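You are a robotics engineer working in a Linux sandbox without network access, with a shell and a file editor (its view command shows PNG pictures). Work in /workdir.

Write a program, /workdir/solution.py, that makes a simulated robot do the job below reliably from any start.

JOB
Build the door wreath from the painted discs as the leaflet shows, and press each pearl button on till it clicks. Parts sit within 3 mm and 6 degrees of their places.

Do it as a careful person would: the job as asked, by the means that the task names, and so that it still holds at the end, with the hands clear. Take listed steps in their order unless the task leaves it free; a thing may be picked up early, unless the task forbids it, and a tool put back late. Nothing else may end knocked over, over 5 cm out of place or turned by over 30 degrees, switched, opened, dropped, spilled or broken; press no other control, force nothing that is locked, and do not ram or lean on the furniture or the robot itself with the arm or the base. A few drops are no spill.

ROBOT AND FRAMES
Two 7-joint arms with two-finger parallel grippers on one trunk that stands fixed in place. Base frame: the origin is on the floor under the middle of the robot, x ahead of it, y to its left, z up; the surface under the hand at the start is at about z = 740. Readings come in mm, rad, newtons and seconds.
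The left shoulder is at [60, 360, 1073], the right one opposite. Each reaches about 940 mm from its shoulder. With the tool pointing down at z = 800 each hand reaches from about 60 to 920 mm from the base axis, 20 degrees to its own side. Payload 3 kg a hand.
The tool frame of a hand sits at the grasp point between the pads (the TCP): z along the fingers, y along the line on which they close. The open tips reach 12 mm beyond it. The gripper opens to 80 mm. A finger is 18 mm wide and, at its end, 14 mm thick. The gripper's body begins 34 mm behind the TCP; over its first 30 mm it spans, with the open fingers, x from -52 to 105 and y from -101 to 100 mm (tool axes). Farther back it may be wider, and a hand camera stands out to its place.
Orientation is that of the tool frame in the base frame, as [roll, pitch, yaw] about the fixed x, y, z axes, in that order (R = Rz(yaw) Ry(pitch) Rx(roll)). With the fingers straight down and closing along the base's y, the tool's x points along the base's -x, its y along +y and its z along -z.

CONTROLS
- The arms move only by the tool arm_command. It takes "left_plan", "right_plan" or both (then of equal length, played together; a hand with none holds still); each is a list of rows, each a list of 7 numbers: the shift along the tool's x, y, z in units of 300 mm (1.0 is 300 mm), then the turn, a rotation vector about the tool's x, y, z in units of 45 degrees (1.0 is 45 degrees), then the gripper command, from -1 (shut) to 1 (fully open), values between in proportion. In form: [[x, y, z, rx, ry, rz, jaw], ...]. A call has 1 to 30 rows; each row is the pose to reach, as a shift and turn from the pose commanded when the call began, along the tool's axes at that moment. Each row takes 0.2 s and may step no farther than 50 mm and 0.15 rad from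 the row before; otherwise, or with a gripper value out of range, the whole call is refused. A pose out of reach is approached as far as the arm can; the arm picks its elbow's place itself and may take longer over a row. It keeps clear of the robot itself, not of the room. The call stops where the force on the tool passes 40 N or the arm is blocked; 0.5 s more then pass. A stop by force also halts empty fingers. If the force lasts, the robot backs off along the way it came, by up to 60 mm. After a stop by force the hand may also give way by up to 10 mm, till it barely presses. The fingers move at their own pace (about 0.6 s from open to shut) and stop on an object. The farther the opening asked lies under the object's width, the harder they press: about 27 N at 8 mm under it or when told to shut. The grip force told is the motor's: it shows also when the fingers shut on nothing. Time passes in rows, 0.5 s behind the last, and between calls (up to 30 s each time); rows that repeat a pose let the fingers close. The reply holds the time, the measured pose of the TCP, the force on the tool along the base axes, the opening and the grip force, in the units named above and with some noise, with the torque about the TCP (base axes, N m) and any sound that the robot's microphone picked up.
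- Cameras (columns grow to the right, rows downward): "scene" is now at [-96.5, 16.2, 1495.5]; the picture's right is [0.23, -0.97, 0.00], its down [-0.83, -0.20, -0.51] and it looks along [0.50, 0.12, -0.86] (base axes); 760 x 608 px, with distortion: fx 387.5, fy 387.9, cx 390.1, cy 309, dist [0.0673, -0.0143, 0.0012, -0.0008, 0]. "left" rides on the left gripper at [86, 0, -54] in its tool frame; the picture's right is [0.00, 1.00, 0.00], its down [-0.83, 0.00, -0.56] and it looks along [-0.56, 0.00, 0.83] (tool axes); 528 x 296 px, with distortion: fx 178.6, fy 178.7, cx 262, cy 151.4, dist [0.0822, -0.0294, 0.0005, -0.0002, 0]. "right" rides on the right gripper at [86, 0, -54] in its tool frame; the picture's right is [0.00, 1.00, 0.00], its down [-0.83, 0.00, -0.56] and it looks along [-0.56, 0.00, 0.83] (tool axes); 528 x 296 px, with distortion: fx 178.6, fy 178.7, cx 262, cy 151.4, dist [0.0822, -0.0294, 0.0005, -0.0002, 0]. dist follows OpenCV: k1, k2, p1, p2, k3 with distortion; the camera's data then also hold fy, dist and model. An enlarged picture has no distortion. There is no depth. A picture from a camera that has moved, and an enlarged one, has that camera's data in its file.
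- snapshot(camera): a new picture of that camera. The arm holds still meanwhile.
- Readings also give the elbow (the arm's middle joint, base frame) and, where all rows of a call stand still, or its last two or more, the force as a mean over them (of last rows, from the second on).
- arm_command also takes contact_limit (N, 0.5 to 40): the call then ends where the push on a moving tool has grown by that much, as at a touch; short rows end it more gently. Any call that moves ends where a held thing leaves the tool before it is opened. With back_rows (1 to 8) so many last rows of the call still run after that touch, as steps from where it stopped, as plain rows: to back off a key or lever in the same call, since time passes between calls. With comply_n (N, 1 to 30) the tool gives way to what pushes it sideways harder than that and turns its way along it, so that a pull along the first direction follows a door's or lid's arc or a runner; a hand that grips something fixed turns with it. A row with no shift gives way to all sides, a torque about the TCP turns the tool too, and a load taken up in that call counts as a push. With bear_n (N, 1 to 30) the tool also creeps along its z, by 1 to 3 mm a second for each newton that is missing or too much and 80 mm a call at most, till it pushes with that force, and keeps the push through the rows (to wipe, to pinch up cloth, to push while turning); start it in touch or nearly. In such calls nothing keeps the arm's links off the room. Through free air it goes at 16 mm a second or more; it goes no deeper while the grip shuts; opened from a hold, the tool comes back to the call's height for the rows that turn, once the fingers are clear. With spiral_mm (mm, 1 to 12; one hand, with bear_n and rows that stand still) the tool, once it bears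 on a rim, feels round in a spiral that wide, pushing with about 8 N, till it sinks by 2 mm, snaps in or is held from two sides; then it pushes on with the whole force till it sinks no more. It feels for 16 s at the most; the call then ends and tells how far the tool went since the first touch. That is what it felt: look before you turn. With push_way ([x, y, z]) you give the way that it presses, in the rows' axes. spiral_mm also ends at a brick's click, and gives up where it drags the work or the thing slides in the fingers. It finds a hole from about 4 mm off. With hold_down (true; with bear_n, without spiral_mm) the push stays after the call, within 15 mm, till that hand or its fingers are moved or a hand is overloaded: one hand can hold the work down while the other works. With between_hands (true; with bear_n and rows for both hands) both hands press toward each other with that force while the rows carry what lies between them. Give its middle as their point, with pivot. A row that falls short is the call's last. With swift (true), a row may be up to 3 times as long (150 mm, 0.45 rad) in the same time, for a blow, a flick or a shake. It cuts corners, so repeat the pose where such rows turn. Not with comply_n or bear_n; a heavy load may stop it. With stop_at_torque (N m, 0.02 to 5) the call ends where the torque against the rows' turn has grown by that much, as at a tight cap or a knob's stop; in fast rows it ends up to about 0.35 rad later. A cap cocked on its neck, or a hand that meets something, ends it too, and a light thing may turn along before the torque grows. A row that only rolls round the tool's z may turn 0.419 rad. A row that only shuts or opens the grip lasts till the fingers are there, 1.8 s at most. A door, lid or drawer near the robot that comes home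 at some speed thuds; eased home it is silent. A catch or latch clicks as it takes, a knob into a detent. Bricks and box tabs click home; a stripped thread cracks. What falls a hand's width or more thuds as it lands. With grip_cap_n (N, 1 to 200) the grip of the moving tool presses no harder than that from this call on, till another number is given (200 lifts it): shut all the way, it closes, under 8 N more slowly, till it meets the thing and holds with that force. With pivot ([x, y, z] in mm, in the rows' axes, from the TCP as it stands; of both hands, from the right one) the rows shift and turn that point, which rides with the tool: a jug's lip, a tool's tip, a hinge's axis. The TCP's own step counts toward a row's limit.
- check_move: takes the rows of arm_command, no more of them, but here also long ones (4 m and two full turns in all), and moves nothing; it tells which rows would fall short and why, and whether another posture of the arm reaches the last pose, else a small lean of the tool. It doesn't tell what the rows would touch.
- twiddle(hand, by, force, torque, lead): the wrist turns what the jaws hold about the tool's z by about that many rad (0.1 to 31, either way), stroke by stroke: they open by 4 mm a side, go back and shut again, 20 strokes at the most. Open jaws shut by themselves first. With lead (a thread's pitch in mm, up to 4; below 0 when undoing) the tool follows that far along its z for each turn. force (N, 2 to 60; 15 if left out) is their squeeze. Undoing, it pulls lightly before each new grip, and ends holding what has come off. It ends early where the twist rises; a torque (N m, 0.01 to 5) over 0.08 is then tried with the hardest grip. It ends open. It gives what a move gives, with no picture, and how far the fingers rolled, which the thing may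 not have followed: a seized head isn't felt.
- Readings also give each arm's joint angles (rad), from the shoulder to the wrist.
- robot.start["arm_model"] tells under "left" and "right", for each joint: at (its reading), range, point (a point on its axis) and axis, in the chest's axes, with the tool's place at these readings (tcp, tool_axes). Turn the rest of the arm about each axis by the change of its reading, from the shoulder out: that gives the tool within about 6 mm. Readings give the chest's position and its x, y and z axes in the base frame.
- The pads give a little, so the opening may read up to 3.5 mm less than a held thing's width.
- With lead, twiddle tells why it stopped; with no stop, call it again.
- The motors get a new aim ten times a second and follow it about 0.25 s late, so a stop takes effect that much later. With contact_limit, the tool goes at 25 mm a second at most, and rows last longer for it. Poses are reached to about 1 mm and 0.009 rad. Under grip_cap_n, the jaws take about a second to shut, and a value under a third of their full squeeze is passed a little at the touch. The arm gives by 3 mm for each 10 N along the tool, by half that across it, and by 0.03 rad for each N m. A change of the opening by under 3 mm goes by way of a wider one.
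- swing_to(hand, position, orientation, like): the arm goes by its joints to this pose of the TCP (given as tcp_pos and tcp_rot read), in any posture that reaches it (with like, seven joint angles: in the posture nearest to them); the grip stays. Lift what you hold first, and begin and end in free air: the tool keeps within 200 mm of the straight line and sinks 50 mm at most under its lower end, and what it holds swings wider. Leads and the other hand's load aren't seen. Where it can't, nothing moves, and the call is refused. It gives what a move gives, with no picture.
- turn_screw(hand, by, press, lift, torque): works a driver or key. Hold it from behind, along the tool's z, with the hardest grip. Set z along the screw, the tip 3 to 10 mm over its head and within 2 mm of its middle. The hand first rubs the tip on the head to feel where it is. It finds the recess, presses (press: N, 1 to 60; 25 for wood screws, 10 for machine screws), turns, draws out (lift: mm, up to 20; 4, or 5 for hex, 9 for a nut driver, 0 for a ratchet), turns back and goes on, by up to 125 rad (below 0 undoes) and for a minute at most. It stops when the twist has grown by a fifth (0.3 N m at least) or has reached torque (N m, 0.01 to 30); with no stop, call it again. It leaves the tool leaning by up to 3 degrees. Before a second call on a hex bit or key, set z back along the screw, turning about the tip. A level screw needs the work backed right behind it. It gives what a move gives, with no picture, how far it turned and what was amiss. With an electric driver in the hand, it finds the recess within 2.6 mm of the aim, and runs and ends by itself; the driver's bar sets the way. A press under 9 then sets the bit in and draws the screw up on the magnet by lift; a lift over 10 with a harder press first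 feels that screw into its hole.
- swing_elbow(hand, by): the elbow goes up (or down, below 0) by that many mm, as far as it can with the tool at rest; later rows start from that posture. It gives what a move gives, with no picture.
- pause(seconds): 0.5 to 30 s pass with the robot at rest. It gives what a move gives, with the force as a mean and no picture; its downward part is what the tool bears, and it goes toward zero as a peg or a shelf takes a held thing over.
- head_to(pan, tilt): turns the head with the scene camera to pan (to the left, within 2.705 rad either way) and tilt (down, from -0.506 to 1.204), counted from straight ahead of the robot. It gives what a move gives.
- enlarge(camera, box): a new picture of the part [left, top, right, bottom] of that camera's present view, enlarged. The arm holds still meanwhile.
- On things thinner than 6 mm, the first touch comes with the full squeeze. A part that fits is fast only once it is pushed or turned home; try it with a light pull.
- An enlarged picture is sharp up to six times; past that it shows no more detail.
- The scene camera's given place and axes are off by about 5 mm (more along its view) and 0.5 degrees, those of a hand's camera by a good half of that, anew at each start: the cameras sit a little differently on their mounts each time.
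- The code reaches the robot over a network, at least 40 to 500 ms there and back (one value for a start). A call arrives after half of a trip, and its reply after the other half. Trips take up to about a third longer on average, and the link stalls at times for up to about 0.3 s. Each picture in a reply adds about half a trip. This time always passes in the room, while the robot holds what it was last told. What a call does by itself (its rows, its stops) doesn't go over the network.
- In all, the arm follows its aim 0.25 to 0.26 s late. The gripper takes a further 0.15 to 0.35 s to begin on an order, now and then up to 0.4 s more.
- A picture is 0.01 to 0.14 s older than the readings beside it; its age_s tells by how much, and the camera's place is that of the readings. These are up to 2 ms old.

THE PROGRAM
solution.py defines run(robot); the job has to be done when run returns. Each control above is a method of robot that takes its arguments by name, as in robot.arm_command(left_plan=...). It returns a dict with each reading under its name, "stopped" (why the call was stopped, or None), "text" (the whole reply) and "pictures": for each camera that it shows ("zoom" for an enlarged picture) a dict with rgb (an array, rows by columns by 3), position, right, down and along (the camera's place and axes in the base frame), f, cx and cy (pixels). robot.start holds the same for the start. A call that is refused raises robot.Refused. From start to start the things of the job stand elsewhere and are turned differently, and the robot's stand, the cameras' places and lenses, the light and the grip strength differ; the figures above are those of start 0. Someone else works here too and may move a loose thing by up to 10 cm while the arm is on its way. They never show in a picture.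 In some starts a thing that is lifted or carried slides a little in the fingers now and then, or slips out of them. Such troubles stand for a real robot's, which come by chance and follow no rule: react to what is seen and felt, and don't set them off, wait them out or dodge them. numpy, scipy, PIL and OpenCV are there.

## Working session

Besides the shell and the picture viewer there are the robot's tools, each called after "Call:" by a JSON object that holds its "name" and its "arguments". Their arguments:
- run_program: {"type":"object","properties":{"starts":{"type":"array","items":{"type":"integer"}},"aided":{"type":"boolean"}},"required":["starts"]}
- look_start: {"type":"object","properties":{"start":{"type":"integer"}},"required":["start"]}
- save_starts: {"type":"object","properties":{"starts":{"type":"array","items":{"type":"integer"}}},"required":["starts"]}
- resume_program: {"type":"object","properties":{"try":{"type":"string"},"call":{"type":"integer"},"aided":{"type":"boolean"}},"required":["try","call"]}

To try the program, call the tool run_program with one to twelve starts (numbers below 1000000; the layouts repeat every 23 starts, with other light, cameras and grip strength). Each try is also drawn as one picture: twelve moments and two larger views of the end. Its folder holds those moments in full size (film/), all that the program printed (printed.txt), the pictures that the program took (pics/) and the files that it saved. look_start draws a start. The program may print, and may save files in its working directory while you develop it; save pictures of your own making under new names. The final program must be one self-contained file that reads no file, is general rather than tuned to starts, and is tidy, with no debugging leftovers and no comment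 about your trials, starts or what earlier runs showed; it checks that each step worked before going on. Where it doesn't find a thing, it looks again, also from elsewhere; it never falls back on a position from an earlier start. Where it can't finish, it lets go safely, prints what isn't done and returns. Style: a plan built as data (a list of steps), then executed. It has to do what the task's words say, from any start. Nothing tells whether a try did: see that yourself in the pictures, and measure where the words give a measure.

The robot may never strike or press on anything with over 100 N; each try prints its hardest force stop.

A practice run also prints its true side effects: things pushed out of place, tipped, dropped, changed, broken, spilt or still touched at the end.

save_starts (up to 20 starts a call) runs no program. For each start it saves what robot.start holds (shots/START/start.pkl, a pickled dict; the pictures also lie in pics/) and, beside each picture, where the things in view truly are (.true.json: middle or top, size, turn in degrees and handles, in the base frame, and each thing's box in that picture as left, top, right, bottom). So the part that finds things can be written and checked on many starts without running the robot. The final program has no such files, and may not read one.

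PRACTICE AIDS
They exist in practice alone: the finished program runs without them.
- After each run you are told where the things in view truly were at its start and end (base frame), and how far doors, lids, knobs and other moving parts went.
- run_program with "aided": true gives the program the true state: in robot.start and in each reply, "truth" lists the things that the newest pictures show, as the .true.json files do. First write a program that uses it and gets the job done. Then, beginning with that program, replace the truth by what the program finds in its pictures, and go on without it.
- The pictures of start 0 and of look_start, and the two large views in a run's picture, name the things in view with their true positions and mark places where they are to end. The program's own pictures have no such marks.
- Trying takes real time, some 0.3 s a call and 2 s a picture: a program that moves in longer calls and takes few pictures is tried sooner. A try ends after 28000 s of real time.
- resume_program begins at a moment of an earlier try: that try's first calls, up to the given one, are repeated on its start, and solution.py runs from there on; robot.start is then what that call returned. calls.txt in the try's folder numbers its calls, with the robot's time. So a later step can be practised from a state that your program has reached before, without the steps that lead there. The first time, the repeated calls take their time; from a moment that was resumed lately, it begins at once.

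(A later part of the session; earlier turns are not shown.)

Call:
{"name": "run_program", "arguments": {"starts": [35,42,37,24,25,26,27,33]}}

```text
start 35: the program ran to its end; ended at 1015 s after 714 calls; force stops 0; side effects: none; picture: runs/016_start35/film.png
truly, at the start (base frame, mm): wreath ring middle [523.0, 291.0, 772.0], turned -90.0 degrees; short spacer middle [402.0, 800.0, 746.0], turned 102.0 degrees; violet flower disc middle [403.0, 670.0, 756.0], turned -90.0 degrees; tall spacer middle [563.0, -129.0, 763.0], turned 55.0 degrees; yellow flower disc middle [425.0, -202.0, 752.0], turned 140.0 degrees; short spacer middle [482.0, 794.0, 746.0], turned 67.0 degrees; pink flower disc middle [506.0, 540.0, 756.0], turned 10.0 degrees; tall spacer middle [312.0, 128.0, 754.0], turned 52.0 degrees; blue flower disc middle [506.0, 40.0, 756.0], turned 60.0 degrees; short spacer middle [495.0, 704.0, 755.0], turned -115.0 degrees; red flower disc middle [609.0, 670.0, 756.0], turned 110.0 degrees; tall spacer middle [711.0, -1.0, 754.0], turned 176.0 degrees; white flower disc middle [737.0, -133.0, 747.0], turned 126.0 degrees; wooden bow middle [659.0, 551.0, 758.0], turned -177.0 degrees; wooden butterfly middle [627.0, 40.0, 758.0], turned -90.0 degrees; pearl button middle [347.0, 451.0, 748.0], turned 149.0 degrees
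truly, at the end (base frame, mm): wreath ring middle [520.0, 290.0, 772.0], turned -90.0 degrees; violet flower disc middle [520.0, 196.0, 773.0], turned 121.0 degrees; tall spacer middle [606.0, 246.0, 768.0], turned 20.0 degrees; yellow flower disc middle [606.0, 245.0, 789.0], turned -87.0 degrees; short spacer middle [605.0, 343.0, 760.0], turned 95.0 degrees; pink flower disc middle [605.0, 343.0, 773.0], turned -49.0 degrees; blue flower disc middle [520.0, 392.0, 789.0], turned 45.0 degrees; short spacer middle [435.0, 343.0, 760.0], turned -100.0 degrees; red flower disc middle [436.0, 343.0, 773.0], turned 141.0 degrees; tall spacer middle [520.0, 393.0, 768.0], turned 132.0 degrees; white flower disc middle [435.0, 245.0, 789.0], turned 157.0 degrees; wooden bow middle [374.0, 294.0, 799.0], turned -90.0 degrees; wooden butterfly middle [593.0, 175.0, 799.0], turned -90.0 degrees; pearl button middle [605.0, 343.0, 789.0], turned 151.0 degrees; pearl button middle [605.0, 245.0, 805.0], turned -82.0 degrees; pearl button middle [435.0, 343.0, 789.0], turned 126.0 degrees
[202 246s] >>> picture 2, short spacer at -90 degrees from the hanger: the short spacer has moved
END calls 714 pics 355 robot 1015s real 1364s cpu 229s done 20

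start 42: the program ran to its end; ended at 1292 s after 669 calls; force stops 0; side effects: none; picture: runs/016_start42/film.png
truly, at the start (base frame, mm): wreath ring middle [459.0, 297.0, 772.0], turned -88.0 degrees; violet flower disc middle [353.0, 670.0, 756.0], turned -90.0 degrees; tall spacer middle [583.0, 66.0, 763.0], turned 126.0 degrees; yellow flower disc middle [316.0, -159.0, 756.0], turned 34.0 degrees; pink flower disc middle [456.0, 540.0, 756.0], turned 10.0 degrees; tall spacer middle [307.0, 72.0, 763.0], turned 89.0 degrees; blue flower disc middle [456.0, 40.0, 756.0], turned 60.0 degrees; short spacer middle [577.0, 466.0, 751.0], turned 16.0 degrees; red flower disc middle [618.0, 735.0, 756.0], turned 137.0 degrees; tall spacer middle [266.0, 174.0, 754.0], turned 84.0 degrees; white flower disc middle [634.0, -171.0, 754.0], turned -79.0 degrees; wooden bow middle [566.0, 540.0, 758.0], turned -90.0 degrees; wooden butterfly middle [619.0, -31.0, 758.0], turned -167.0 degrees; pearl button middle [578.0, 610.0, 757.0], turned -177.0 degrees; pearl button middle [264.0, 7.0, 748.0], turned 165.0 degrees; pearl button middle [268.0, 359.0, 748.0], turned 68.0 degrees
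truly, at the end (base frame, mm): wreath ring middle [459.0, 297.0, 772.0], turned -88.0 degrees; violet flower disc middle [462.0, 203.0, 773.0], turned 118.0 degrees; tall spacer middle [455.0, 399.0, 768.0], turned -179.0 degrees; yellow flower disc middle [545.0, 255.0, 789.0], turned 6.0 degrees; pink flower disc middle [542.0, 353.0, 773.0], turned 12.0 degrees; tall spacer middle [545.0, 255.0, 768.0], turned 156.0 degrees; blue flower disc middle [455.0, 399.0, 789.0], turned 46.0 degrees; short spacer middle [542.0, 353.0, 760.0], turned -5.0 degrees; red flower disc middle [372.0, 348.0, 773.0], turned -144.0 degrees; white flower disc middle [375.0, 250.0, 789.0], turned -73.0 degrees; wooden bow middle [313.0, 296.0, 799.0], turned -88.0 degrees; wooden butterfly middle [534.0, 184.0, 799.0], turned -87.0 degrees; pearl button middle [462.0, 203.0, 789.0], turned -160.0 degrees; pearl button middle [455.0, 399.0, 805.0], turned -110.0 degrees; pearl button middle [375.0, 250.0, 805.0], turned 39.0 degrees; pearl button middle [545.0, 255.0, 805.0], turned -179.0 degrees
END calls 665 pics 273 robot 1292s real 1422s cpu 161s done 20

start 37: the program ran to its end; ended at 820 s after 541 calls; force stops 0; side effects: none; picture: runs/016_start37/film.png
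truly, at the start (base frame, mm): wreath ring middle [595.0, 154.0, 772.0], turned -88.0 degrees; short spacer middle [520.0, 645.0, 746.0], turned 104.0 degrees; violet flower disc middle [503.0, 520.0, 756.0], turned -90.0 degrees; tall spacer middle [803.0, -115.0, 754.0], turned 68.0 degrees; yellow flower disc middle [503.0, -240.0, 756.0], turned -40.0 degrees; short spacer middle [504.0, 375.0, 755.0], turned -92.0 degrees; pink flower disc middle [606.0, 390.0, 756.0], turned 10.0 degrees; tall spacer middle [606.0, -243.0, 763.0], turned -90.0 degrees; blue flower disc middle [606.0, -110.0, 756.0], turned 60.0 degrees; short spacer middle [684.0, 659.0, 746.0], turned -112.0 degrees; red flower disc middle [709.0, 520.0, 756.0], turned 110.0 degrees; tall spacer middle [544.0, -351.0, 754.0], turned -179.0 degrees; white flower disc middle [767.0, -311.0, 755.0], turned 36.0 degrees; wooden bow middle [716.0, 390.0, 758.0], turned -90.0 degrees; wooden butterfly middle [740.0, -86.0, 758.0], turned 87.0 degrees; pearl button middle [414.0, 420.0, 748.0], turned 123.0 degrees
truly, at the end (base frame, mm): wreath ring middle [597.0, 152.0, 772.0], turned -89.0 degrees; violet flower disc middle [599.0, 59.0, 773.0], turned -102.0 degrees; tall spacer middle [513.0, 107.0, 768.0], turned 41.0 degrees; yellow flower disc middle [683.0, 109.0, 789.0], turned -6.0 degrees; short spacer middle [512.0, 204.0, 760.0], turned -126.0 degrees; pink flower disc middle [681.0, 207.0, 773.0], turned -30.0 degrees; tall spacer middle [596.0, 254.0, 768.0], turned 28.0 degrees; blue flower disc middle [596.0, 254.0, 789.0], turned 151.0 degrees; short spacer middle [599.0, 59.0, 760.0], turned 169.0 degrees; red flower disc middle [512.0, 204.0, 773.0], turned 142.0 degrees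; tall spacer middle [683.0, 110.0, 768.0], turned 149.0 degrees; white flower disc middle [513.0, 106.0, 789.0], turned 37.0 degrees; wooden bow middle [451.0, 154.0, 799.0], turned -89.0 degrees; wooden butterfly middle [671.0, 39.0, 799.0], turned -89.0 degrees; pearl button middle [513.0, 107.0, 805.0], turned 140.0 degrees; pearl button middle [683.0, 109.0, 805.0], turned 107.0 degrees
END calls 541 pics 201 robot 820s real 1016s cpu 97s done 20

start 24: the program ran to its end; ended at 987 s after 638 calls; force stops 0; side effects: none; picture: runs/016_start24/film.png
truly, at the start (base frame, mm): wreath ring middle [548.0, 140.0, 772.0], turned -90.0 degrees; short spacer middle [476.0, 631.0, 746.0], turned -85.0 degrees; violet flower disc middle [453.0, 520.0, 756.0], turned -90.0 degrees; tall spacer middle [362.0, -83.0, 750.0], turned -91.0 degrees; yellow flower disc middle [420.0, -312.0, 756.0], turned 166.0 degrees; short spacer middle [365.0, 285.0, 746.0], turned -42.0 degrees; pink flower disc middle [556.0, 390.0, 756.0], turned 10.0 degrees; tall spacer middle [621.0, -238.0, 763.0], turned -26.0 degrees; blue flower disc middle [555.0, -119.0, 756.0], turned 61.0 degrees; short spacer middle [600.0, 634.0, 746.0], turned 110.0 degrees; red flower disc middle [811.0, 534.0, 747.0], turned -77.0 degrees; tall spacer middle [526.0, -375.0, 754.0], turned -34.0 degrees; white flower disc middle [736.0, -320.0, 754.0], turned -9.0 degrees; wooden bow middle [692.0, 330.0, 758.0], turned -76.0 degrees; wooden butterfly middle [699.0, -137.0, 758.0], turned 3.0 degrees; pearl button middle [543.0, 636.0, 749.0], turned 172.0 degrees
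truly, at the end (base frame, mm): wreath ring middle [548.0, 140.0, 772.0], turned -90.0 degrees; violet flower disc middle [547.0, 46.0, 773.0], turned 137.0 degrees; tall spacer middle [632.0, 95.0, 768.0], turned 101.0 degrees; yellow flower disc middle [633.0, 94.0, 789.0], turned -89.0 degrees; pink flower disc middle [633.0, 192.0, 773.0], turned -48.0 degrees; tall spacer middle [463.0, 95.0, 768.0], turned -5.0 degrees; blue flower disc middle [549.0, 242.0, 789.0], turned 150.0 degrees; short spacer middle [547.0, 46.0, 760.0], turned -39.0 degrees; red flower disc middle [464.0, 193.0, 773.0], turned -33.0 degrees; tall spacer middle [549.0, 242.0, 768.0], turned 50.0 degrees; white flower disc middle [463.0, 95.0, 789.0], turned 118.0 degrees; wooden bow middle [402.0, 145.0, 799.0], turned -89.0 degrees; wooden butterfly middle [619.0, 24.0, 799.0], turned -90.0 degrees; pearl button middle [632.0, 94.0, 805.0], turned -128.0 degrees; pearl button middle [549.0, 242.0, 805.0], turned 142.0 degrees; pearl button middle [547.0, 46.0, 789.0], turned -164.0 degrees
END calls 638 pics 238 robot 987s real 1253s cpu 140s done 20

start 25: the program ran to its end; ended at 1177 s after 598 calls; force stops 0; side effects: none; picture: runs/016_start25/film.png
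truly, at the start (base frame, mm): wreath ring middle [521.0, 189.0, 772.0], turned -91.0 degrees; short spacer middle [366.0, 472.0, 755.0], turned 117.0 degrees; violet flower disc middle [364.0, 618.0, 756.0], turned 51.0 degrees; tall spacer middle [497.0, -227.0, 763.0], turned 129.0 degrees; yellow flower disc middle [360.0, -259.0, 756.0], turned -54.0 degrees; short spacer middle [729.0, 477.0, 746.0], turned -176.0 degrees; pink flower disc middle [506.0, 431.0, 756.0], turned 10.0 degrees; tall spacer middle [489.0, -358.0, 754.0], turned 4.0 degrees; blue flower disc middle [503.0, -64.0, 756.0], turned 61.0 degrees; short spacer middle [347.0, 358.0, 752.0], turned -8.0 degrees; red flower disc middle [667.0, 626.0, 756.0], turned 58.0 degrees; tall spacer middle [340.0, -104.0, 763.0], turned 24.0 degrees; white flower disc middle [608.0, -192.0, 756.0], turned 161.0 degrees; wooden bow middle [616.0, 432.0, 758.0], turned -90.0 degrees; wooden butterfly middle [623.0, -62.0, 758.0], turned -89.0 degrees; pearl button middle [617.0, 369.0, 757.0], turned 137.0 degrees
truly, at the end (base frame, mm): wreath ring middle [521.0, 189.0, 772.0], turned -91.0 degrees; short spacer middle [437.0, 243.0, 760.0], turned 22.0 degrees; violet flower disc middle [519.0, 95.0, 773.0], turned 80.0 degrees; tall spacer middle [522.0, 291.0, 768.0], turned 167.0 degrees; yellow flower disc middle [605.0, 142.0, 789.0], turned -24.0 degrees; short spacer middle [606.0, 241.0, 760.0], turned 161.0 degrees; pink flower disc middle [606.0, 240.0, 773.0], turned -50.0 degrees; tall spacer middle [605.0, 142.0, 768.0], turned 112.0 degrees; blue flower disc middle [522.0, 291.0, 789.0], turned 106.0 degrees; short spacer middle [519.0, 95.0, 760.0], turned -10.0 degrees; red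 flower disc middle [437.0, 244.0, 773.0], turned 96.0 degrees; tall spacer middle [435.0, 146.0, 768.0], turned 91.0 degrees; white flower disc middle [435.0, 146.0, 789.0], turned -169.0 degrees; wooden bow middle [375.0, 196.0, 799.0], turned -92.0 degrees; wooden butterfly middle [590.0, 72.0, 799.0], turned -91.0 degrees; pearl button middle [437.0, 244.0, 789.0], turned 150.0 degrees
END calls 598 pics 248 robot 1176s real 1321s cpu 147s done 20

start 26: the program ran to its end; ended at 816 s after 538 calls; force stops 0; side effects: none; picture: runs/016_start26/film.png
truly, at the start (base frame, mm): wreath ring middle [598.0, 90.0, 772.0], turned -90.0 degrees; short spacer middle [576.0, 579.0, 746.0], turned -122.0 degrees; violet flower disc middle [503.0, 470.0, 756.0], turned -90.0 degrees; tall spacer middle [640.0, -435.0, 754.0], turned -46.0 degrees; yellow flower disc middle [501.0, -334.0, 756.0], turned -111.0 degrees; short spacer middle [434.0, 251.0, 746.0], turned 13.0 degrees; pink flower disc middle [606.0, 340.0, 756.0], turned 10.0 degrees; tall spacer middle [453.0, -196.0, 763.0], turned -105.0 degrees; blue flower disc middle [605.0, -139.0, 756.0], turned 60.0 degrees; short spacer middle [803.0, 331.0, 746.0], turned 170.0 degrees; red flower disc middle [709.0, 470.0, 756.0], turned 110.0 degrees; tall spacer middle [645.0, -368.0, 754.0], turned -16.0 degrees; white flower disc middle [776.0, -315.0, 756.0], turned -1.0 degrees; wooden bow middle [716.0, 340.0, 758.0], turned -90.0 degrees; wooden butterfly middle [725.0, -138.0, 758.0], turned -90.0 degrees; pearl button middle [639.0, 594.0, 748.0], turned -18.0 degrees
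truly, at the end (base frame, mm): wreath ring middle [602.0, 91.0, 772.0], turned -89.0 degrees; short spacer middle [603.0, -2.0, 760.0], turned 133.0 degrees; violet flower disc middle [603.0, -2.0, 773.0], turned -60.0 degrees; tall spacer middle [686.0, 48.0, 768.0], turned 20.0 degrees; yellow flower disc middle [687.0, 48.0, 789.0], turned -46.0 degrees; short spacer middle [516.0, 143.0, 760.0], turned -16.0 degrees; pink flower disc middle [686.0, 146.0, 773.0], turned 27.0 degrees; tall spacer middle [517.0, 46.0, 768.0], turned -68.0 degrees; blue flower disc middle [600.0, 194.0, 789.0], turned 76.0 degrees; red flower disc middle [516.0, 144.0, 773.0], turned 3.0 degrees; tall spacer middle [600.0, 193.0, 768.0], turned -4.0 degrees; white flower disc middle [517.0, 45.0, 789.0], turned 120.0 degrees; wooden bow middle [456.0, 94.0, 799.0], turned -89.0 degrees; wooden butterfly middle [675.0, -24.0, 799.0], turned -89.0 degrees; pearl button middle [600.0, 193.0, 805.0], turned -18.0 degrees; pearl button middle [603.0, -3.0, 789.0], turned -40.0 degrees
END calls 538 pics 195 robot 816s real 992s cpu 104s done 20

start 27: the program ran to its end; ended at 1131 s after 771 calls; force stops 0; side effects: none; picture: runs/016_start27/film.png
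truly, at the start (base frame, mm): wreath ring middle [548.0, 290.0, 772.0], turned -90.0 degrees; short spacer middle [608.0, 779.0, 746.0], turned -122.0 degrees; violet flower disc middle [418.0, 749.0, 754.0], turned 38.0 degrees; tall spacer middle [556.0, -231.0, 754.0], turned 68.0 degrees; yellow flower disc middle [453.0, -90.0, 756.0], turned -40.0 degrees; short spacer middle [435.0, 560.0, 755.0], turned 18.0 degrees; pink flower disc middle [556.0, 540.0, 756.0], turned 10.0 degrees; tall spacer middle [694.0, -69.0, 763.0], turned 89.0 degrees; blue flower disc middle [556.0, 40.0, 756.0], turned 60.0 degrees; short spacer middle [716.0, 459.0, 746.0], turned 170.0 degrees; red flower disc middle [659.0, 670.0, 756.0], turned 110.0 degrees; tall spacer middle [390.0, 128.0, 754.0], turned 84.0 degrees; white flower disc middle [713.0, -197.0, 752.0], turned 0.0 degrees; wooden bow middle [666.0, 540.0, 758.0], turned -90.0 degrees; wooden butterfly middle [726.0, 24.0, 757.0], turned 155.0 degrees; pearl button middle [421.0, 445.0, 748.0], turned 79.0 degrees
truly, at the end (base frame, mm): wreath ring middle [551.0, 290.0, 772.0], turned -90.0 degrees; short spacer middle [551.0, 197.0, 760.0], turned -74.0 degrees; violet flower disc middle [551.0, 197.0, 773.0], turned -6.0 degrees; tall spacer middle [635.0, 246.0, 768.0], turned 162.0 degrees; yellow flower disc middle [636.0, 246.0, 789.0], turned -66.0 degrees; short spacer middle [636.0, 343.0, 760.0], turned 39.0 degrees; pink flower disc middle [636.0, 344.0, 773.0], turned -52.0 degrees; tall spacer middle [551.0, 392.0, 768.0], turned 49.0 degrees; blue flower disc middle [551.0, 392.0, 789.0], turned 48.0 degrees; short spacer middle [466.0, 343.0, 760.0], turned 128.0 degrees; red flower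 disc middle [466.0, 344.0, 773.0], turned 141.0 degrees; tall spacer middle [465.0, 246.0, 768.0], turned 86.0 degrees; white flower disc middle [466.0, 246.0, 789.0], turned 60.0 degrees; wooden bow middle [405.0, 295.0, 799.0], turned -90.0 degrees; wooden butterfly middle [623.0, 175.0, 799.0], turned -90.0 degrees; pearl button middle [466.0, 344.0, 789.0], turned 50.0 degrees
[112 122s] >>> picture 2, short spacer at 150 degrees from the hanger: the short spacer is not where it was seen
[257 309s] >>> picture 3, pink disc at 30 degrees from the hanger: the left hand did not arrive: stopped in row 1 (left hand): the held thing left the tool; the commanded pose is now the measured one
[734 1066s] >>> picture 7, bow at 180 degrees from the hanger: the bow sits badly in the fingers
END calls 771 pics 362 robot 1131s real 1559s cpu 231s done 20

start 33: the program ran to its end; ended at 1236 s after 714 calls; force stops 0; side effects: none; picture: runs/016_start33/film.png
truly, at the start (base frame, mm): wreath ring middle [462.0, 172.0, 772.0], turned -91.0 degrees; short spacer middle [274.0, 437.0, 750.0], turned 73.0 degrees; violet flower disc middle [348.0, 628.0, 752.0], turned 95.0 degrees; tall spacer middle [495.0, -281.0, 763.0], turned 109.0 degrees; yellow flower disc middle [323.0, -342.0, 753.0], turned -142.0 degrees; short spacer middle [394.0, 492.0, 755.0], turned -176.0 degrees; pink flower disc middle [456.0, 390.0, 756.0], turned 10.0 degrees; tall spacer middle [608.0, -15.0, 750.0], turned 5.0 degrees; blue flower disc middle [456.0, -110.0, 756.0], turned 60.0 degrees; short spacer middle [271.0, 498.0, 746.0], turned -39.0 degrees; red flower disc middle [530.0, 636.0, 752.0], turned -33.0 degrees; tall spacer middle [267.0, -116.0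, 750.0], turned 88.0 degrees; white flower disc middle [592.0, -295.0, 756.0], turned -96.0 degrees; wooden bow middle [581.0, 429.0, 758.0], turned 107.0 degrees; wooden butterfly middle [577.0, -110.0, 758.0], turned -90.0 degrees; pearl button middle [298.0, 335.0, 757.0], turned 16.0 degrees
truly, at the end (base frame, mm): wreath ring middle [464.0, 170.0, 772.0], turned -90.0 degrees; violet flower disc middle [463.0, 76.0, 773.0], turned -47.0 degrees; yellow flower disc middle [548.0, 125.0, 789.0], turned -9.0 degrees; pink flower disc middle [549.0, 222.0, 773.0], turned 12.0 degrees; tall spacer middle [464.0, 271.0, 768.0], turned -149.0 degrees; blue flower disc middle [464.0, 272.0, 789.0], turned 49.0 degrees; red flower disc middle [379.0, 224.0, 773.0], turned -18.0 degrees; white flower disc middle [378.0, 125.0, 789.0], turned -95.0 degrees; wooden bow middle [318.0, 175.0, 799.0], turned -90.0 degrees; wooden butterfly middle [535.0, 54.0, 799.0], turned -91.0 degrees; pearl button middle [549.0, 222.0, 789.0], turned 0.0 degrees; pearl button middle [464.0, 272.0, 805.0], turned -60.0 degrees; pearl button middle [379.0, 224.0, 789.0], turned -26.0 degrees; pearl button middle [548.0, 124.0, 805.0], turned 57.0 degrees; pearl button middle [378.0, 126.0, 805.0], turned -57.0 degrees; pearl button middle [463.0, 76.0, 789.0], turned -121.0 degrees
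END calls 714 pics 256 robot 1236s real 1444s cpu 150s done 20
```

```bash
cd /workdir; ls; wc -l src/*.py; cat mk.sh; cat dev_run.py
```

```text
__pycache__
calls.py
core.py
dev_collect.py
dev_drop.py
dev_rec.py
dev_run.py
ed.py
lg.sh
mk.sh
mont.py
old
ov.py
pics
rec.py
rp.py
runs
shots
solution.py
src
start0
t1.py
t10.py
t2.py
t3.py
t4.py
t5.py
t6.py
t7.py
t8.py
t9.py
v
   105 src/a_geometry.py
   194 src/b_shapes.py
   236 src/c_vision.py
   231 src/d_world.py
   395 src/e_hands.py
   153 src/f_finding.py
   317 src/g_survey.py
   233 src/h_planning.py
   290 src/i_builder.py
  2154 total
#!/bin/bash
# usage: mk.sh [dev files...]   builds core.py and solution.py
cd /workdir; cat src/[a-z]_*.py > core.py; cat core.py "$@" > solution.py; python3 -m py_compile solution.py

# ======================================================================== development only
import pickle, time, traceback, sys, os, builtins
np.set_printoptions(precision=1, suppress=True, linewidth=220)
TRUTH = {}; SPY = [None]; OVER = []; LINES = []
def log(*a):
    line = '[%d %.0fs] ' % (SPY[0].n, SPY[0].clock) + ' '.join(str(x) for x in a); LINES.append(line)
def print(*a):
    log('>>>', *a); snapshot(str(a[0]))
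    if not str(a[0]).startswith(('done', 'NOT')): builtins.print(LINES[-1][:260] if 'Trace' not in LINES[-1] else LINES[-1])
class Spy:
    def __init__(s, robot):
        s.robot = robot; s.start = robot.start; s.Refused = robot.Refused; s.n = 0; s.clock = 0; s.log = []; s.pics = 0; s.things = []; s.note(robot.start)
    def note(s, r):
        t = r.get('truth'); t = t['things'] if isinstance(t, dict) else t
        if t: s.things = t
    def __getattr__(s, name):
        f = getattr(s.robot, name)
        def call(**k):
            try: r = f(**k)
            except s.Refused as e:
                s.log.append((name, k, str(e))); log('REFUSED', name, e); raise
            s.n += 1; s.clock = r.get('clock', s.clock); s.note(r); s.pics += len(r.get('pictures', {}))
            c = dict(r); c['pictures'] = {n: {**p, 'rgb': cv2.imencode('.png', p['rgb'])[1]} for n, p in r.get('pictures', {}).items()}
            s.log.append((name, k, c))
            if r.get('stopped') and 'as much as was asked' not in r['stopped']: log('STOPPED', r['stopped'])
            if 'heard' in r.get('text', ''): log('HEARD', r['text'][r['text'].index('heard'):][:60].split('\n')[0])
            return r
        return call
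def near_truth(p):
    if not SPY[0].things: return ''
    t = min(SPY[0].things, key=lambda t: norm(t['centre'] - p)); d = p - t['centre']
    return 'TRUE %s err %s tilt %s' % (t['name'], d, t['tilt']) if norm(d) < 30 else 'true?'
def overlay(v, shape, pose, text):
    im = np.ascontiguousarray(v.rgb[:, :, ::-1]).astype(np.uint8)
    for u in v.project(shape.edges(v, pose)[0]): cv2.circle(im, (int(u[0] * 16), int(u[1] * 16)), 14, (255, 0, 0), -1, cv2.LINE_AA, 4)
    cv2.putText(im, text, (4, 18), 0, .6, (0, 0, 255), 2)
    OVER.append((SPY[0].n, text, cv2.imencode('.jpg', im)[1]))
_locate = locate; FITS = []; WORLDS = []; B = [None]
_vinit = View.__init__
def vinit(s, *a): _vinit(s, *a); s.n = SPY[0].n
View.__init__ = vinit
def true_part(kind, p):
    word = kind.name.split()[0]; T = [t for t in SPY[0].things if word in t['name'] and norm(t['centre'] - p) < 25]
    return min(T, key=lambda t: norm(t['centre'] - p)) if T else None
def locate(shape, views, guesses, *a, **k):
    pose, fit = _locate(shape, views, guesses, *a, **k); f = sys._getframe(1); who = f.f_code.co_name
    kind = [k for k in KINDS if k.shape is shape]; nm = kind[0].name if kind else ''
    if who == 'locate_part': return pose, fit
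    FITS.append((who, nm, [v.n for v in views], guesses[0], pose, fit))
    if who == 'check_grip':
        h = f.f_locals['hand']; a, b = h.held, Part(kind[0], inv(h.pose) @ pose); t = true_part(kind[0], placed(h.pose, a.middle[None])[0])
        log('  ', who, nm, 'was', a.middle, 'moved', b.middle - a.middle, 'turned', np.degrees(rotation_vector(b.pose @ inv(a.pose))), 'fit %.2f' % fit, 'w', h.opening,
            'TRUE moved %s tilt %s (%.0f)' % (placed(inv(h.pose), np.array([t['centre']], float))[0] - a.middle, t['tilt'], tilt(pose)) if t else '')
    elif who in ('check_peg', 'confirm', 'seat_gap', 'track_wreath'):
        if who == 'track_wreath': guesses = guesses[4:]
        log('  ', who, nm, 'moved', spot(pose) - spot(guesses[0]), 'turn %.1f' % np.degrees(norm(rotation_vector(inv(guesses[0]) @ pose))), 'fit %.2f' % fit)
    else: log('  ', who, nm, spot(pose), 'yaw %.1f fit %.2f' % (heading(pose[:3, 0]), fit))
    overlay(views[-1], shape, pose, '%d %s %s %.2f' % (SPY[0].n, who, nm, fit))
    return pose, fit
_examine = Surveyor.examine
def examine(s, kind, views, point, *a, **k):
    part = _examine(s, kind, views, point, *a, **k); who = sys._getframe(1).f_code.co_name
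    log('  ', who, kind.name, views[-1].source.name, len(views), part.middle, 'tilt %.0f fit %.2f' % (tilt(part.pose), part.fit), near_truth(part.middle))
    FITS.append((who, kind.name, [v.n for v in views], point, part.pose, part.fit))
    for v in views: overlay(v, kind.shape, part.pose, '%d %s %s %.2f' % (SPY[0].n, who, kind.name, part.fit))
    return part
Surveyor.examine = examine
def snapshot(why):
    b = B[0]; w = b.world
    if w.table is None: return
    WORLDS.append(dict(n=SPY[0].n, why=why, table=w.table, leaflet=w.leaflet, boards=list(w.boards), ring=w.wreath.pose, doubt=w.doubt,
        stacks=[[k.name for k in w.wreath.stacks[p]] for p in PEGS], parts=[(p.kind.name, p.pose, p.fit) for p in w.parts],
        held=[h.held and (h.held.kind.name, h.held.pose) for h in b.hands], mishaps=[list(h.mishaps) for h in b.hands]))
_binit = Builder.__init__
def binit(s, robot): B[0] = s; _binit(s, robot)
Builder.__init__ = binit
_choose = Planner.choose
def choose(*a, **k): snapshot('choose'); return _choose(*a, **k)
Planner.choose = choose
def trace(cls, name, before=None, after=None):
    f = getattr(cls, name)
    def g(*a, **k):
        if before: log(name, before(*a, **k))
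        t = time.process_time(); r = f(*a, **k)
        if after: log('  ', name, after(r, *a, **k), '(%.1f cpu)' % (time.process_time() - t))
        return r
    setattr(cls, name, g)
trace(Hand, 'touch', after=lambda r, h, goal, n, **k: 'left %.1f off %s limit %s force %s' % (r, spot(h.pose) - spot(goal), n, SPY[0].log[-1][2][h.name + '_wrist_force']))
trace(Hand, 'calibrate', after=lambda r, h, p: '%s %s %s %s' % (h.name, spot(h.mount), np.degrees(rotation_vector(h.mount)), near_truth(p.middle)))
trace(Surveyor, 'survey', before=lambda s: '', after=lambda r, s: 'missing %s' % [(k.name, s.world.missing(k)) for k in KINDS if s.world.missing(k)])
trace(Planner, 'choose', after=lambda g, s, part, *a, **k: '%s at %s tilt %.0f: ' % (part.kind.name, part.middle, tilt(part.pose)) + ('None' if g is None else '%s direct %s cost %.1f width %.1f play %s tool %s%s%s' % (g.hand.name, g.direct, g.cost, g.width, g.play, g.hand.coordinates(part.pose @ inv(g.hold)), ' CRAMPED' * bool(g.cramped), '' if g.slide is None else ' SLIDE %s' % g.slide)))
trace(Builder, 'pick', after=lambda r, s, part, g: 'width %s held %s lean %.0f' % (g.hand.opening, g.hand.held.middle, 180 - tilt(g.hand.held.pose)))
trace(Builder, 'put_down', before=lambda s, h, p: h.name, after=lambda r, s, h, p: '%s tool %s' % (s.world.parts[-1].middle, h.coordinates(h.pose)))
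trace(Builder, 'slide_on', before=lambda s, h, tool, p: '%s %s' % (h.name, h.coordinates(tool)))
trace(Hand, 'recover', before=lambda h: h.name)
trace(Builder, 'push_home', before=lambda s, h, k, p, gap: gap)
_hue = Surveyor.petal_hue
def petal_hue(part, view):
    r = _hue(part, view); line = '   hue %.2f %.2f cast %.2f %.2f %s' % (*r, *view.source.cast, near_truth(part.middle))
    if not any(l.endswith(line) for l in LINES[-8:]): log(line)
    return r
Surveyor.petal_hue = staticmethod(petal_hue)
DROP = [0.0]; RNG = [None]; FATE = {}
_traverse = Hand.traverse
def traverse(h, path):
    if h.held and DROP[0]:
        if id(h.held) not in FATE: FATE[id(h.held)] = (h.held, RNG[0].random() < DROP[0] * (1.5 if h.held.kind in (PEARL, TALL, BOW, BUTTERFLY) else 0.8))
        if FATE[id(h.held)][1]:
            k = int(np.ceil(len(path) * RNG[0].random() ** 0.5)); log('FORCED DROP', h.held.kind.name, k, len(path), spot(path[k - 1]), 'from ring %.0f' % norm((spot(path[k - 1]) - spot(h.world.wreath.pose))[:2]))
            if k > 3: _traverse(h, path[:k - 3]) if k > 6 else h.follow(path[:k - 3])
            part = list(path[max(k - 3, 0):k + 1]); part += [part[-1]] * 3
            steps = inv(h.aim) @ np.array(part); jaws = [-1 if i < min(k, 3) - 2 else (h.opening + 10) / 40 - 1 for i in range(len(part))]
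            h.read(h.robot.arm_command(**{h.name + '_plan': np.c_[spot(steps) / 300, rotation_vector(steps) / (np.pi / 4), jaws].tolist()})); h.aim = h.pose
            h.robot.pause(seconds=1.5)
            raise Setback('FORCED')
    return _traverse(h, path)
Hand.traverse = traverse
_survey = Surveyor.survey
class GiveUp(Exception): pass
FAILS = [0]
def survey(s):
    _survey(s); w = s.world; gone = [k for k in KINDS if w.missing(k)]
    FAILS[0] = FAILS[0] + 1 if gone else 0
    if gone:
        T = [t for t in ALL.values() if any(k.name.split()[0] in t['name'] for k in gone)]
        print('MISSED', [k.name for k in gone], [(t['name'], t['centre'], t['tilt']) for t in SPY[0].things if any(k.name.split()[0] in t['name'] for k in gone)])
    if FAILS[0] >= GIVEUP[0]:
        if DROP[0] and all(k in (PEARL, BOW, BUTTERFLY) for k in gone):
            for k in gone: k.count -= w.missing(k)
        else: raise GiveUp
ALL = {}; GIVEUP = [3]
Surveyor.survey = survey
_carry = Builder.carry_out
def carry_out(s, step):
    left = step.kind.count - sum(st.count(step.kind) for st in s.world.wreath.stacks.values())
    return True if DROP[0] and left <= 0 else _carry(s, step)
Builder.carry_out = carry_out
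_advance = Builder.advance
def advance(s, step):
    if DROP[0] and step.kind.count - sum(st.count(step.kind) for st in s.world.wreath.stacks.values()) <= 0: raise Skip
    return _advance(s, step)
class Skip(Exception): pass
Builder.advance = advance
def carry_out2(s, step):
    try: return carry_out(s, step)
    except Skip: return True
Builder.carry_out = carry_out2
_run = run
def run(robot):
    RNG[0] = np.random.default_rng(int(abs(robot.start['left_tcp_pos'][0] * 1000 + robot.start['right_tcp_pos'][1] * 10)))
    robot = SPY[0] = Spy(robot); t = time.time(); c = time.process_time()
    try: _run(robot)
    except Exception: print(traceback.format_exc()[-1200:])
    builtins.print('END calls %d pics %d robot %.0fs real %.0fs cpu %.0fs done %d' % (robot.n, robot.pics, robot.clock, time.time() - t, time.process_time() - c, sum('>>> done' in l for l in LINES)))
    open('log.txt', 'w').write('\n'.join(LINES) + '\n')
    if not os.environ.get('REPLAY'): pickle.dump(dict(start=robot.start, log=robot.log, fits=FITS, worlds=WORLDS, mounts={c.name: c.mount for c in [B[0].surveyor.head, *B[0].hands]}), open('rec.pkl', 'wb'))
    pickle.dump(OVER, open('over.pkl', 'wb'))
```

```bash
cd /workdir; cat src/a_geometry.py src/b_shapes.py
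```

```text
"""Build the door wreath with a two-armed robot.

Lengths are in mm, angles in degrees, and a pose is a 4 x 4 matrix in the robot's base frame.
PLAN lists the leaflet's steps; Builder carries them out and checks each one.
"""
from dataclasses import dataclass
from itertools import accumulate, islice, product

import cv2
import numpy as np
from numpy.linalg import inv, norm
from scipy.optimize import linear_sum_assignment
from scipy.spatial.transform import Rotation

# ------------------------------------------------------------------------------------ poses

X, Y, Z = np.eye(3)


class Setback(Exception):
    """An action did not work out; the step may be tried again."""


def shift(offsets):
    """Poses that translate by the offsets."""
    offsets = np.asarray(offsets, float)
    poses = np.tile(np.eye(4), offsets.shape[:-1] + (1, 1))
    poses[..., :3, 3] = offsets
    return poses


def turn(axis, degrees):
    """Poses that rotate about the axis; the axis' length scales the angle."""
    vectors = np.radians(degrees)[..., None] * axis
    poses = shift(np.zeros_like(vectors))
    matrices = Rotation.from_rotvec(vectors.reshape(-1, 3)).as_matrix()
    poses[..., :3, :3] = matrices.reshape(vectors.shape + (3,))
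    return poses


def spot(poses):
    """The origins of poses."""
    return poses[..., :3, 3]


def placed(poses, points):
    """Points given in the frames of the poses, in the outer frame."""
    return points @ np.swapaxes(poses[..., :3, :3], -1, -2) + spot(poses)[..., None, :]


def unit(vectors):
    return vectors / (norm(vectors, axis=-1, keepdims=True) + 1e-9)


def dot(a, b):
    return (a * b).sum(-1)


def angle_between(a, b):
    return np.degrees(np.arccos(np.clip(dot(unit(a), unit(b)), -1, 1)))


def tilt(poses):
    """How far the z axes of poses are from pointing up."""
    return angle_between(poses[..., :3, 2], Z)


def heading(vectors):
    return np.degrees(np.arctan2(vectors[..., 1], vectors[..., 0]))


def polar(radius, degrees, height=0.0):
    angle = np.radians(degrees)
    return np.stack(np.broadcast_arrays(radius * np.cos(angle), radius * np.sin(angle), height), -1)


def rotation_vector(poses):
    """The turns of poses as rotation vectors, in radians."""
    return Rotation.from_matrix(poses[..., :3, :3]).as_rotvec()


def turn_between(a, b):
    """The angles between the orientations of poses."""
    return np.degrees(norm(rotation_vector(inv(a) @ b), axis=-1))


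def blend(a, b, share):
    """The pose that lies that share of the way from one pose to another."""
    return a @ shift(share * spot(inv(a) @ b)) @ turn(rotation_vector(inv(a) @ b), np.degrees(share))


def sighted(point, eye, heights):
    """The points at these heights on the line from the eye through the point."""
    return point + np.multiply.outer((heights - point[2]) / (eye - point)[2], eye - point)


def grid(xs, ys, z=0.0):
    return np.array(list(product(xs, ys, [z])), float)


def fingers_down(yaw=0.0, pitch=0.0):
    """Tool poses that point down; a positive pitch raises the camera's side."""
    return turn(Z, yaw) @ turn(Y, 180.0 + np.asarray(pitch))


# ----------------------------------------------------------------------------------- shapes


def circle(radius, height, centre=(0, 0), start=0, end=360):
    return polar(radius, np.linspace(start, end, 73), height) + [*centre, 0]


def rectangle(x0, x1, y0, y1, height):
    return np.array([(x0, y0, height), (x1, y0, height), (x1, y1, height), (x0, y1, height),
                     (x0, y0, height)], float)


def mirrored(*lines):
    return [np.asarray(line) * [1, side, 1] for line in lines for side in (1, -1)]


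def flat(height, *corners):
    return np.array([(x, y, height) for x, y in corners])


def turned(*profile, centre=(0, 0)):
    """The vertices of a convex turned solid, from its (radius, height) profile."""
    return np.vstack([circle(radius, height, centre)[:-1:2] for radius, height in profile])


def along(line, spacing):
    """Evenly spaced points on a polyline, and its direction at each."""
    legs = np.diff(line, axis=0)
    run = np.r_[0, np.cumsum(norm(legs, axis=1))]
    count = max(int(run[-1] / spacing), 6)
    marks = (np.arange(count) + 0.5) * run[-1] / count
    leg = np.searchsorted(run, marks) - 1
    directions = unit(legs[leg])
    return line[leg] + directions * (marks - run[leg])[:, None], directions


class Shape:
    """The edges that a rigid thing shows.

    They are the silhouettes of its convex solids and the lines on its upper and under faces.
    Covers are upright cylinders (x, y, radius, bottom, top) that hide what lies behind them.
    """

    def __init__(self, spacing, solids=(), upper=(), under=(), covers=()):
        self.spacing, self.solids, self.upper, self.under = spacing, solids, upper, under
        self.covers = np.reshape(covers, (-1, 5))
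        self.lines = [[along(line, spacing) for line in lines] for lines in (upper, under)]

    def edges(self, view, pose):
        """Points on the edges that the view shows, and the edges' normals in its picture."""
        eye = placed(inv(pose), view.eye[None])[0]
        pieces = [(np.zeros((0, 3)), np.zeros((0, 3)))]
        for solid in self.solids:
            pixels = view.project(placed(pose, solid)).astype(np.float32)
            hull = cv2.convexHull(pixels, returnPoints=False)[:, 0]
            pieces.append(along(solid[np.r_[hull, hull[0]]], self.spacing))
        for lines, facing in zip(self.lines, (1, -1)):
            pieces += [line for line in lines if facing * unit(eye - line[0][0])[2] > 0.12]
        points, directions = (np.vstack(column) for column in zip(*pieces))
        shown = ~self.covered(points, eye)
        points, directions = placed(pose, points[shown]), directions[shown] @ pose[:3, :3].T
        tangents = unit(view.project(points + 0.1 * directions) - view.project(points))
        shown = view.shows(points)
        return points[shown], tangents[shown, ::-1] * [1, -1]

    def covered(self, points, eye):
        rays = (eye - points)[:, None]
        centres = self.covers[:, :2] - points[:, None, :2]
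        rise = np.maximum(rays[..., 2], 1e-6)
        enter = np.maximum(self.covers[:, 3] - points[:, None, 2], 0.3) / rise
        leave = (self.covers[:, 4] - points[:, None, 2]) / rise
        nearest = dot(centres, rays[..., :2]) / (dot(rays[..., :2], rays[..., :2]) + 1e-9)
        miss = norm(np.clip(nearest, enter, leave)[..., None] * rays[..., :2] - centres, axis=-1)
        return ((leave > enter) & (miss < self.covers[:, 2] - 0.3)).any(1)


@dataclass(eq=False)
class Kind:
    """A kind of loose part. Its origin is the middle of its underside."""
    name: str
    count: int
    shape: Shape
    radius: float  # of the round body that the fingers hold
    height: float
    span: float = 0.0  # radius of the plate or wings round the body
    deck: float = 0.0  # their thickness
    crown: float = 0.0  # height of the body's rounded top
    reversible: bool = False
    keyed: bool = False  # fits its post only when turned right
    clicks: bool = False
    rights_itself: float = 0.0  # the tilt from which it falls back on its underside
    leeway: float = 2.5  # how far over its seat it may be measured and count as home

    @property
    def extent(self):
        return max(self.span, self.radius)

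    def lowest(self, poses):
        """The height of the part's lowest point in each pose."""
        return placed(poses, np.vstack([*self.shape.solids, circle(0.9 * self.span, 0)]))[..., 2].min(-1)


BORE = 4.54


def spacer(name, height, rights_itself):
    shape = Shape(1.2, [turned((10.45, 0), (10.9, 0.45), (10.9, height - 0.45), (10.45, height))],
                  upper=[circle(10.77, height - 0.13), circle(BORE, height)],
                  under=[circle(10.77, 0.13), circle(BORE, 0)])
    return Kind(name, 3, shape, 10.9, height, reversible=True, rights_itself=rights_itself, leeway=4)


def disc(colour):
    hub, plate = turned((13.4, 1.2), (13.4, 13.55), (12.95, 14)), np.vstack([circle(60, 0), circle(60, 1.2)])
    shape = Shape(2.5, [hub, plate], upper=[circle(13.27, 13.87), circle(BORE, 14)], covers=[(0, 0, 13.4, 0, 14)])
    return Kind(colour + " disc", 1, shape, 13.4, 14, span=60, deck=1.2, rights_itself=30)


def ornament(name, span, *lines):
    knob = turned((10.45, 4.5), (10.45, 16.3), (10, 17.3), (9, 17.7))
    shape = Shape(1.8, [knob], upper=mirrored(*lines), covers=[(0, 0, 10.45, 0, 17.5)])
    return Kind(name, 1, shape, 10.45, 17.7, span=span, deck=4.5, crown=1.4, keyed=True,
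                rights_itself=30)


SHORT = spacer("short spacer", 12, rights_itself=40)
TALL = spacer("tall spacer", 28, rights_itself=24)
DISCS = RED, PINK, VIOLET, WHITE, BLUE, YELLOW = [
    disc(colour) for colour in ("red", "pink", "violet", "white", "blue", "yellow")]
PEARL = Kind("pearl button", 6,
             Shape(1.0, [turned((9, 0), (9, 12), (7.7, 14.6), (4, 15.7), (0.5, 16))],
                   under=[circle(9, 0), circle(4.3, 0)]),
             9, 16, crown=4, clicks=True, rights_itself=32)
PEARL_HOLE = Shape(0.7, under=[circle(4.3, 0)])
BOW = ornament(
    "bow", 45,
    flat(4, (7.8, 10.9), (15.1, 24.4), (17.9, 32.1), (18.3, 38.2), (14.1, 41.7), (7.7, 43.9),
         (0.1, 43.9), (-5.9, 42.2), (-9, 36.2), (-9.9, 28.9), (-5.6, 11.8)),
    flat(3, (-7.8, 10.6), (-26.3, 27), (-29.1, 26.9), (-31, 21.8), (-34, 17.3), (-32.4, 14.3),
         (-11.1, 5.6)))
BUTTERFLY = ornament(
    "butterfly", 45,
    flat(4.2, (10.1, 9), (17.2, 14.5), (26, 23), (27.6, 29.7), (27.5, 35.4), (21, 36.6),
         (14, 35.8), (2.6, 26.7), (0.9, 19), (0.3, 12)),
    flat(3.9, (-0.3, 12), (-1.2, 22.2), (-11.5, 27.1), (-21.5, 20.4), (-18, 10.7), (-8.9, 7.7)),
    circle(4, 4.5, (16.9, 26)), circle(2.2, 4.5, (8.9, 19)), circle(3, 4.2, (-12.1, 18)))
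KINDS = [SHORT, TALL, *DISCS, PEARL, BOW, BUTTERFLY]


# The fixtures' origins are on the table. The ring's x axis points at its hanger.
TABLE_HEIGHT = 740.0
RING_TOP, RING_INNER, RING_OUTER = 13.8, 71.2, 125.0
HANGER = (134.2, 0)
BOARD_TOP, BOARD_HALF = 9.2, (167.3, 131.5)
BOARD_PINS = [(103, 65), (0, -65), (-103, 65), (118, -65),
              *[(x, y + step) for x, y in ((0, 68), (-114.5, -67)) for step in (-44, 0, 44)]]
TABLE_FRONT, TABLE_HALF = -200.0, 600.0
TABLE = Shape(12, upper=[flat(0, (TABLE_FRONT, 400), (TABLE_FRONT, -TABLE_HALF), (300, -TABLE_HALF))])
LEAFLET_AHEAD, LEAFLET_HALF, LEAFLET_TOP, LEAFLET_SLOPE = 191.0, 210.0, 265.5, 1.732
LEAFLET = Shape(8, upper=[frame[:, [0, 1, 0]] / [LEAFLET_SLOPE, 1, 1] for frame in (
    rectangle(5.7, LEAFLET_TOP, -LEAFLET_HALF, LEAFLET_HALF, 0), rectangle(12.7, 238.7, -201, 201, 0))])
BOARD_PLACES = [(8, 315, 0), (8, -315, 0)]
BOARD = Shape(8, upper=[rectangle(-BOARD_HALF[0], BOARD_HALF[0], -BOARD_HALF[1], BOARD_HALF[1],
                                  BOARD_TOP)])


@dataclass(frozen=True)
class Peg:
    """A round peg or a square-tipped post on the ring."""
    bearing: float
    top: float
    square: bool = False

    @property
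    def offset(self):
        return polar(138 if self.square else 98, self.bearing)

    def solids(self, level):
        """Its solids above the level."""
        centre, top = self.offset[:2], self.top
        if not self.square:
            return [turned((4, level), (4, top - 1.8), (2.7, top), centre=centre)]
        tip = [rectangle(-half, half, -half, half, z)[:4] + self.offset
               for half, z in ((4, POST_SHOULDER), (4, top - 1.7), (2.8, top))]
        return [np.vstack(tip), turned((7, RING_TOP), (7, POST_SHOULDER), centre=centre)]


POST_SHOULDER = 50.2
SHORT_PEGS = RED_PEG, PINK_PEG, VIOLET_PEG = [Peg(bearing, 47.5) for bearing in (150, 30, -90)]
TALL_PEGS = WHITE_PEG, BLUE_PEG, YELLOW_PEG = [Peg(bearing, 63.5) for bearing in (-150, 90, -30)]
POSTS = BUTTERFLY_POST, BOW_POST = [Peg(bearing, 61.6, square=True) for bearing in (-60, 180)]
PEGS = SHORT_PEGS + TALL_PEGS + POSTS
```

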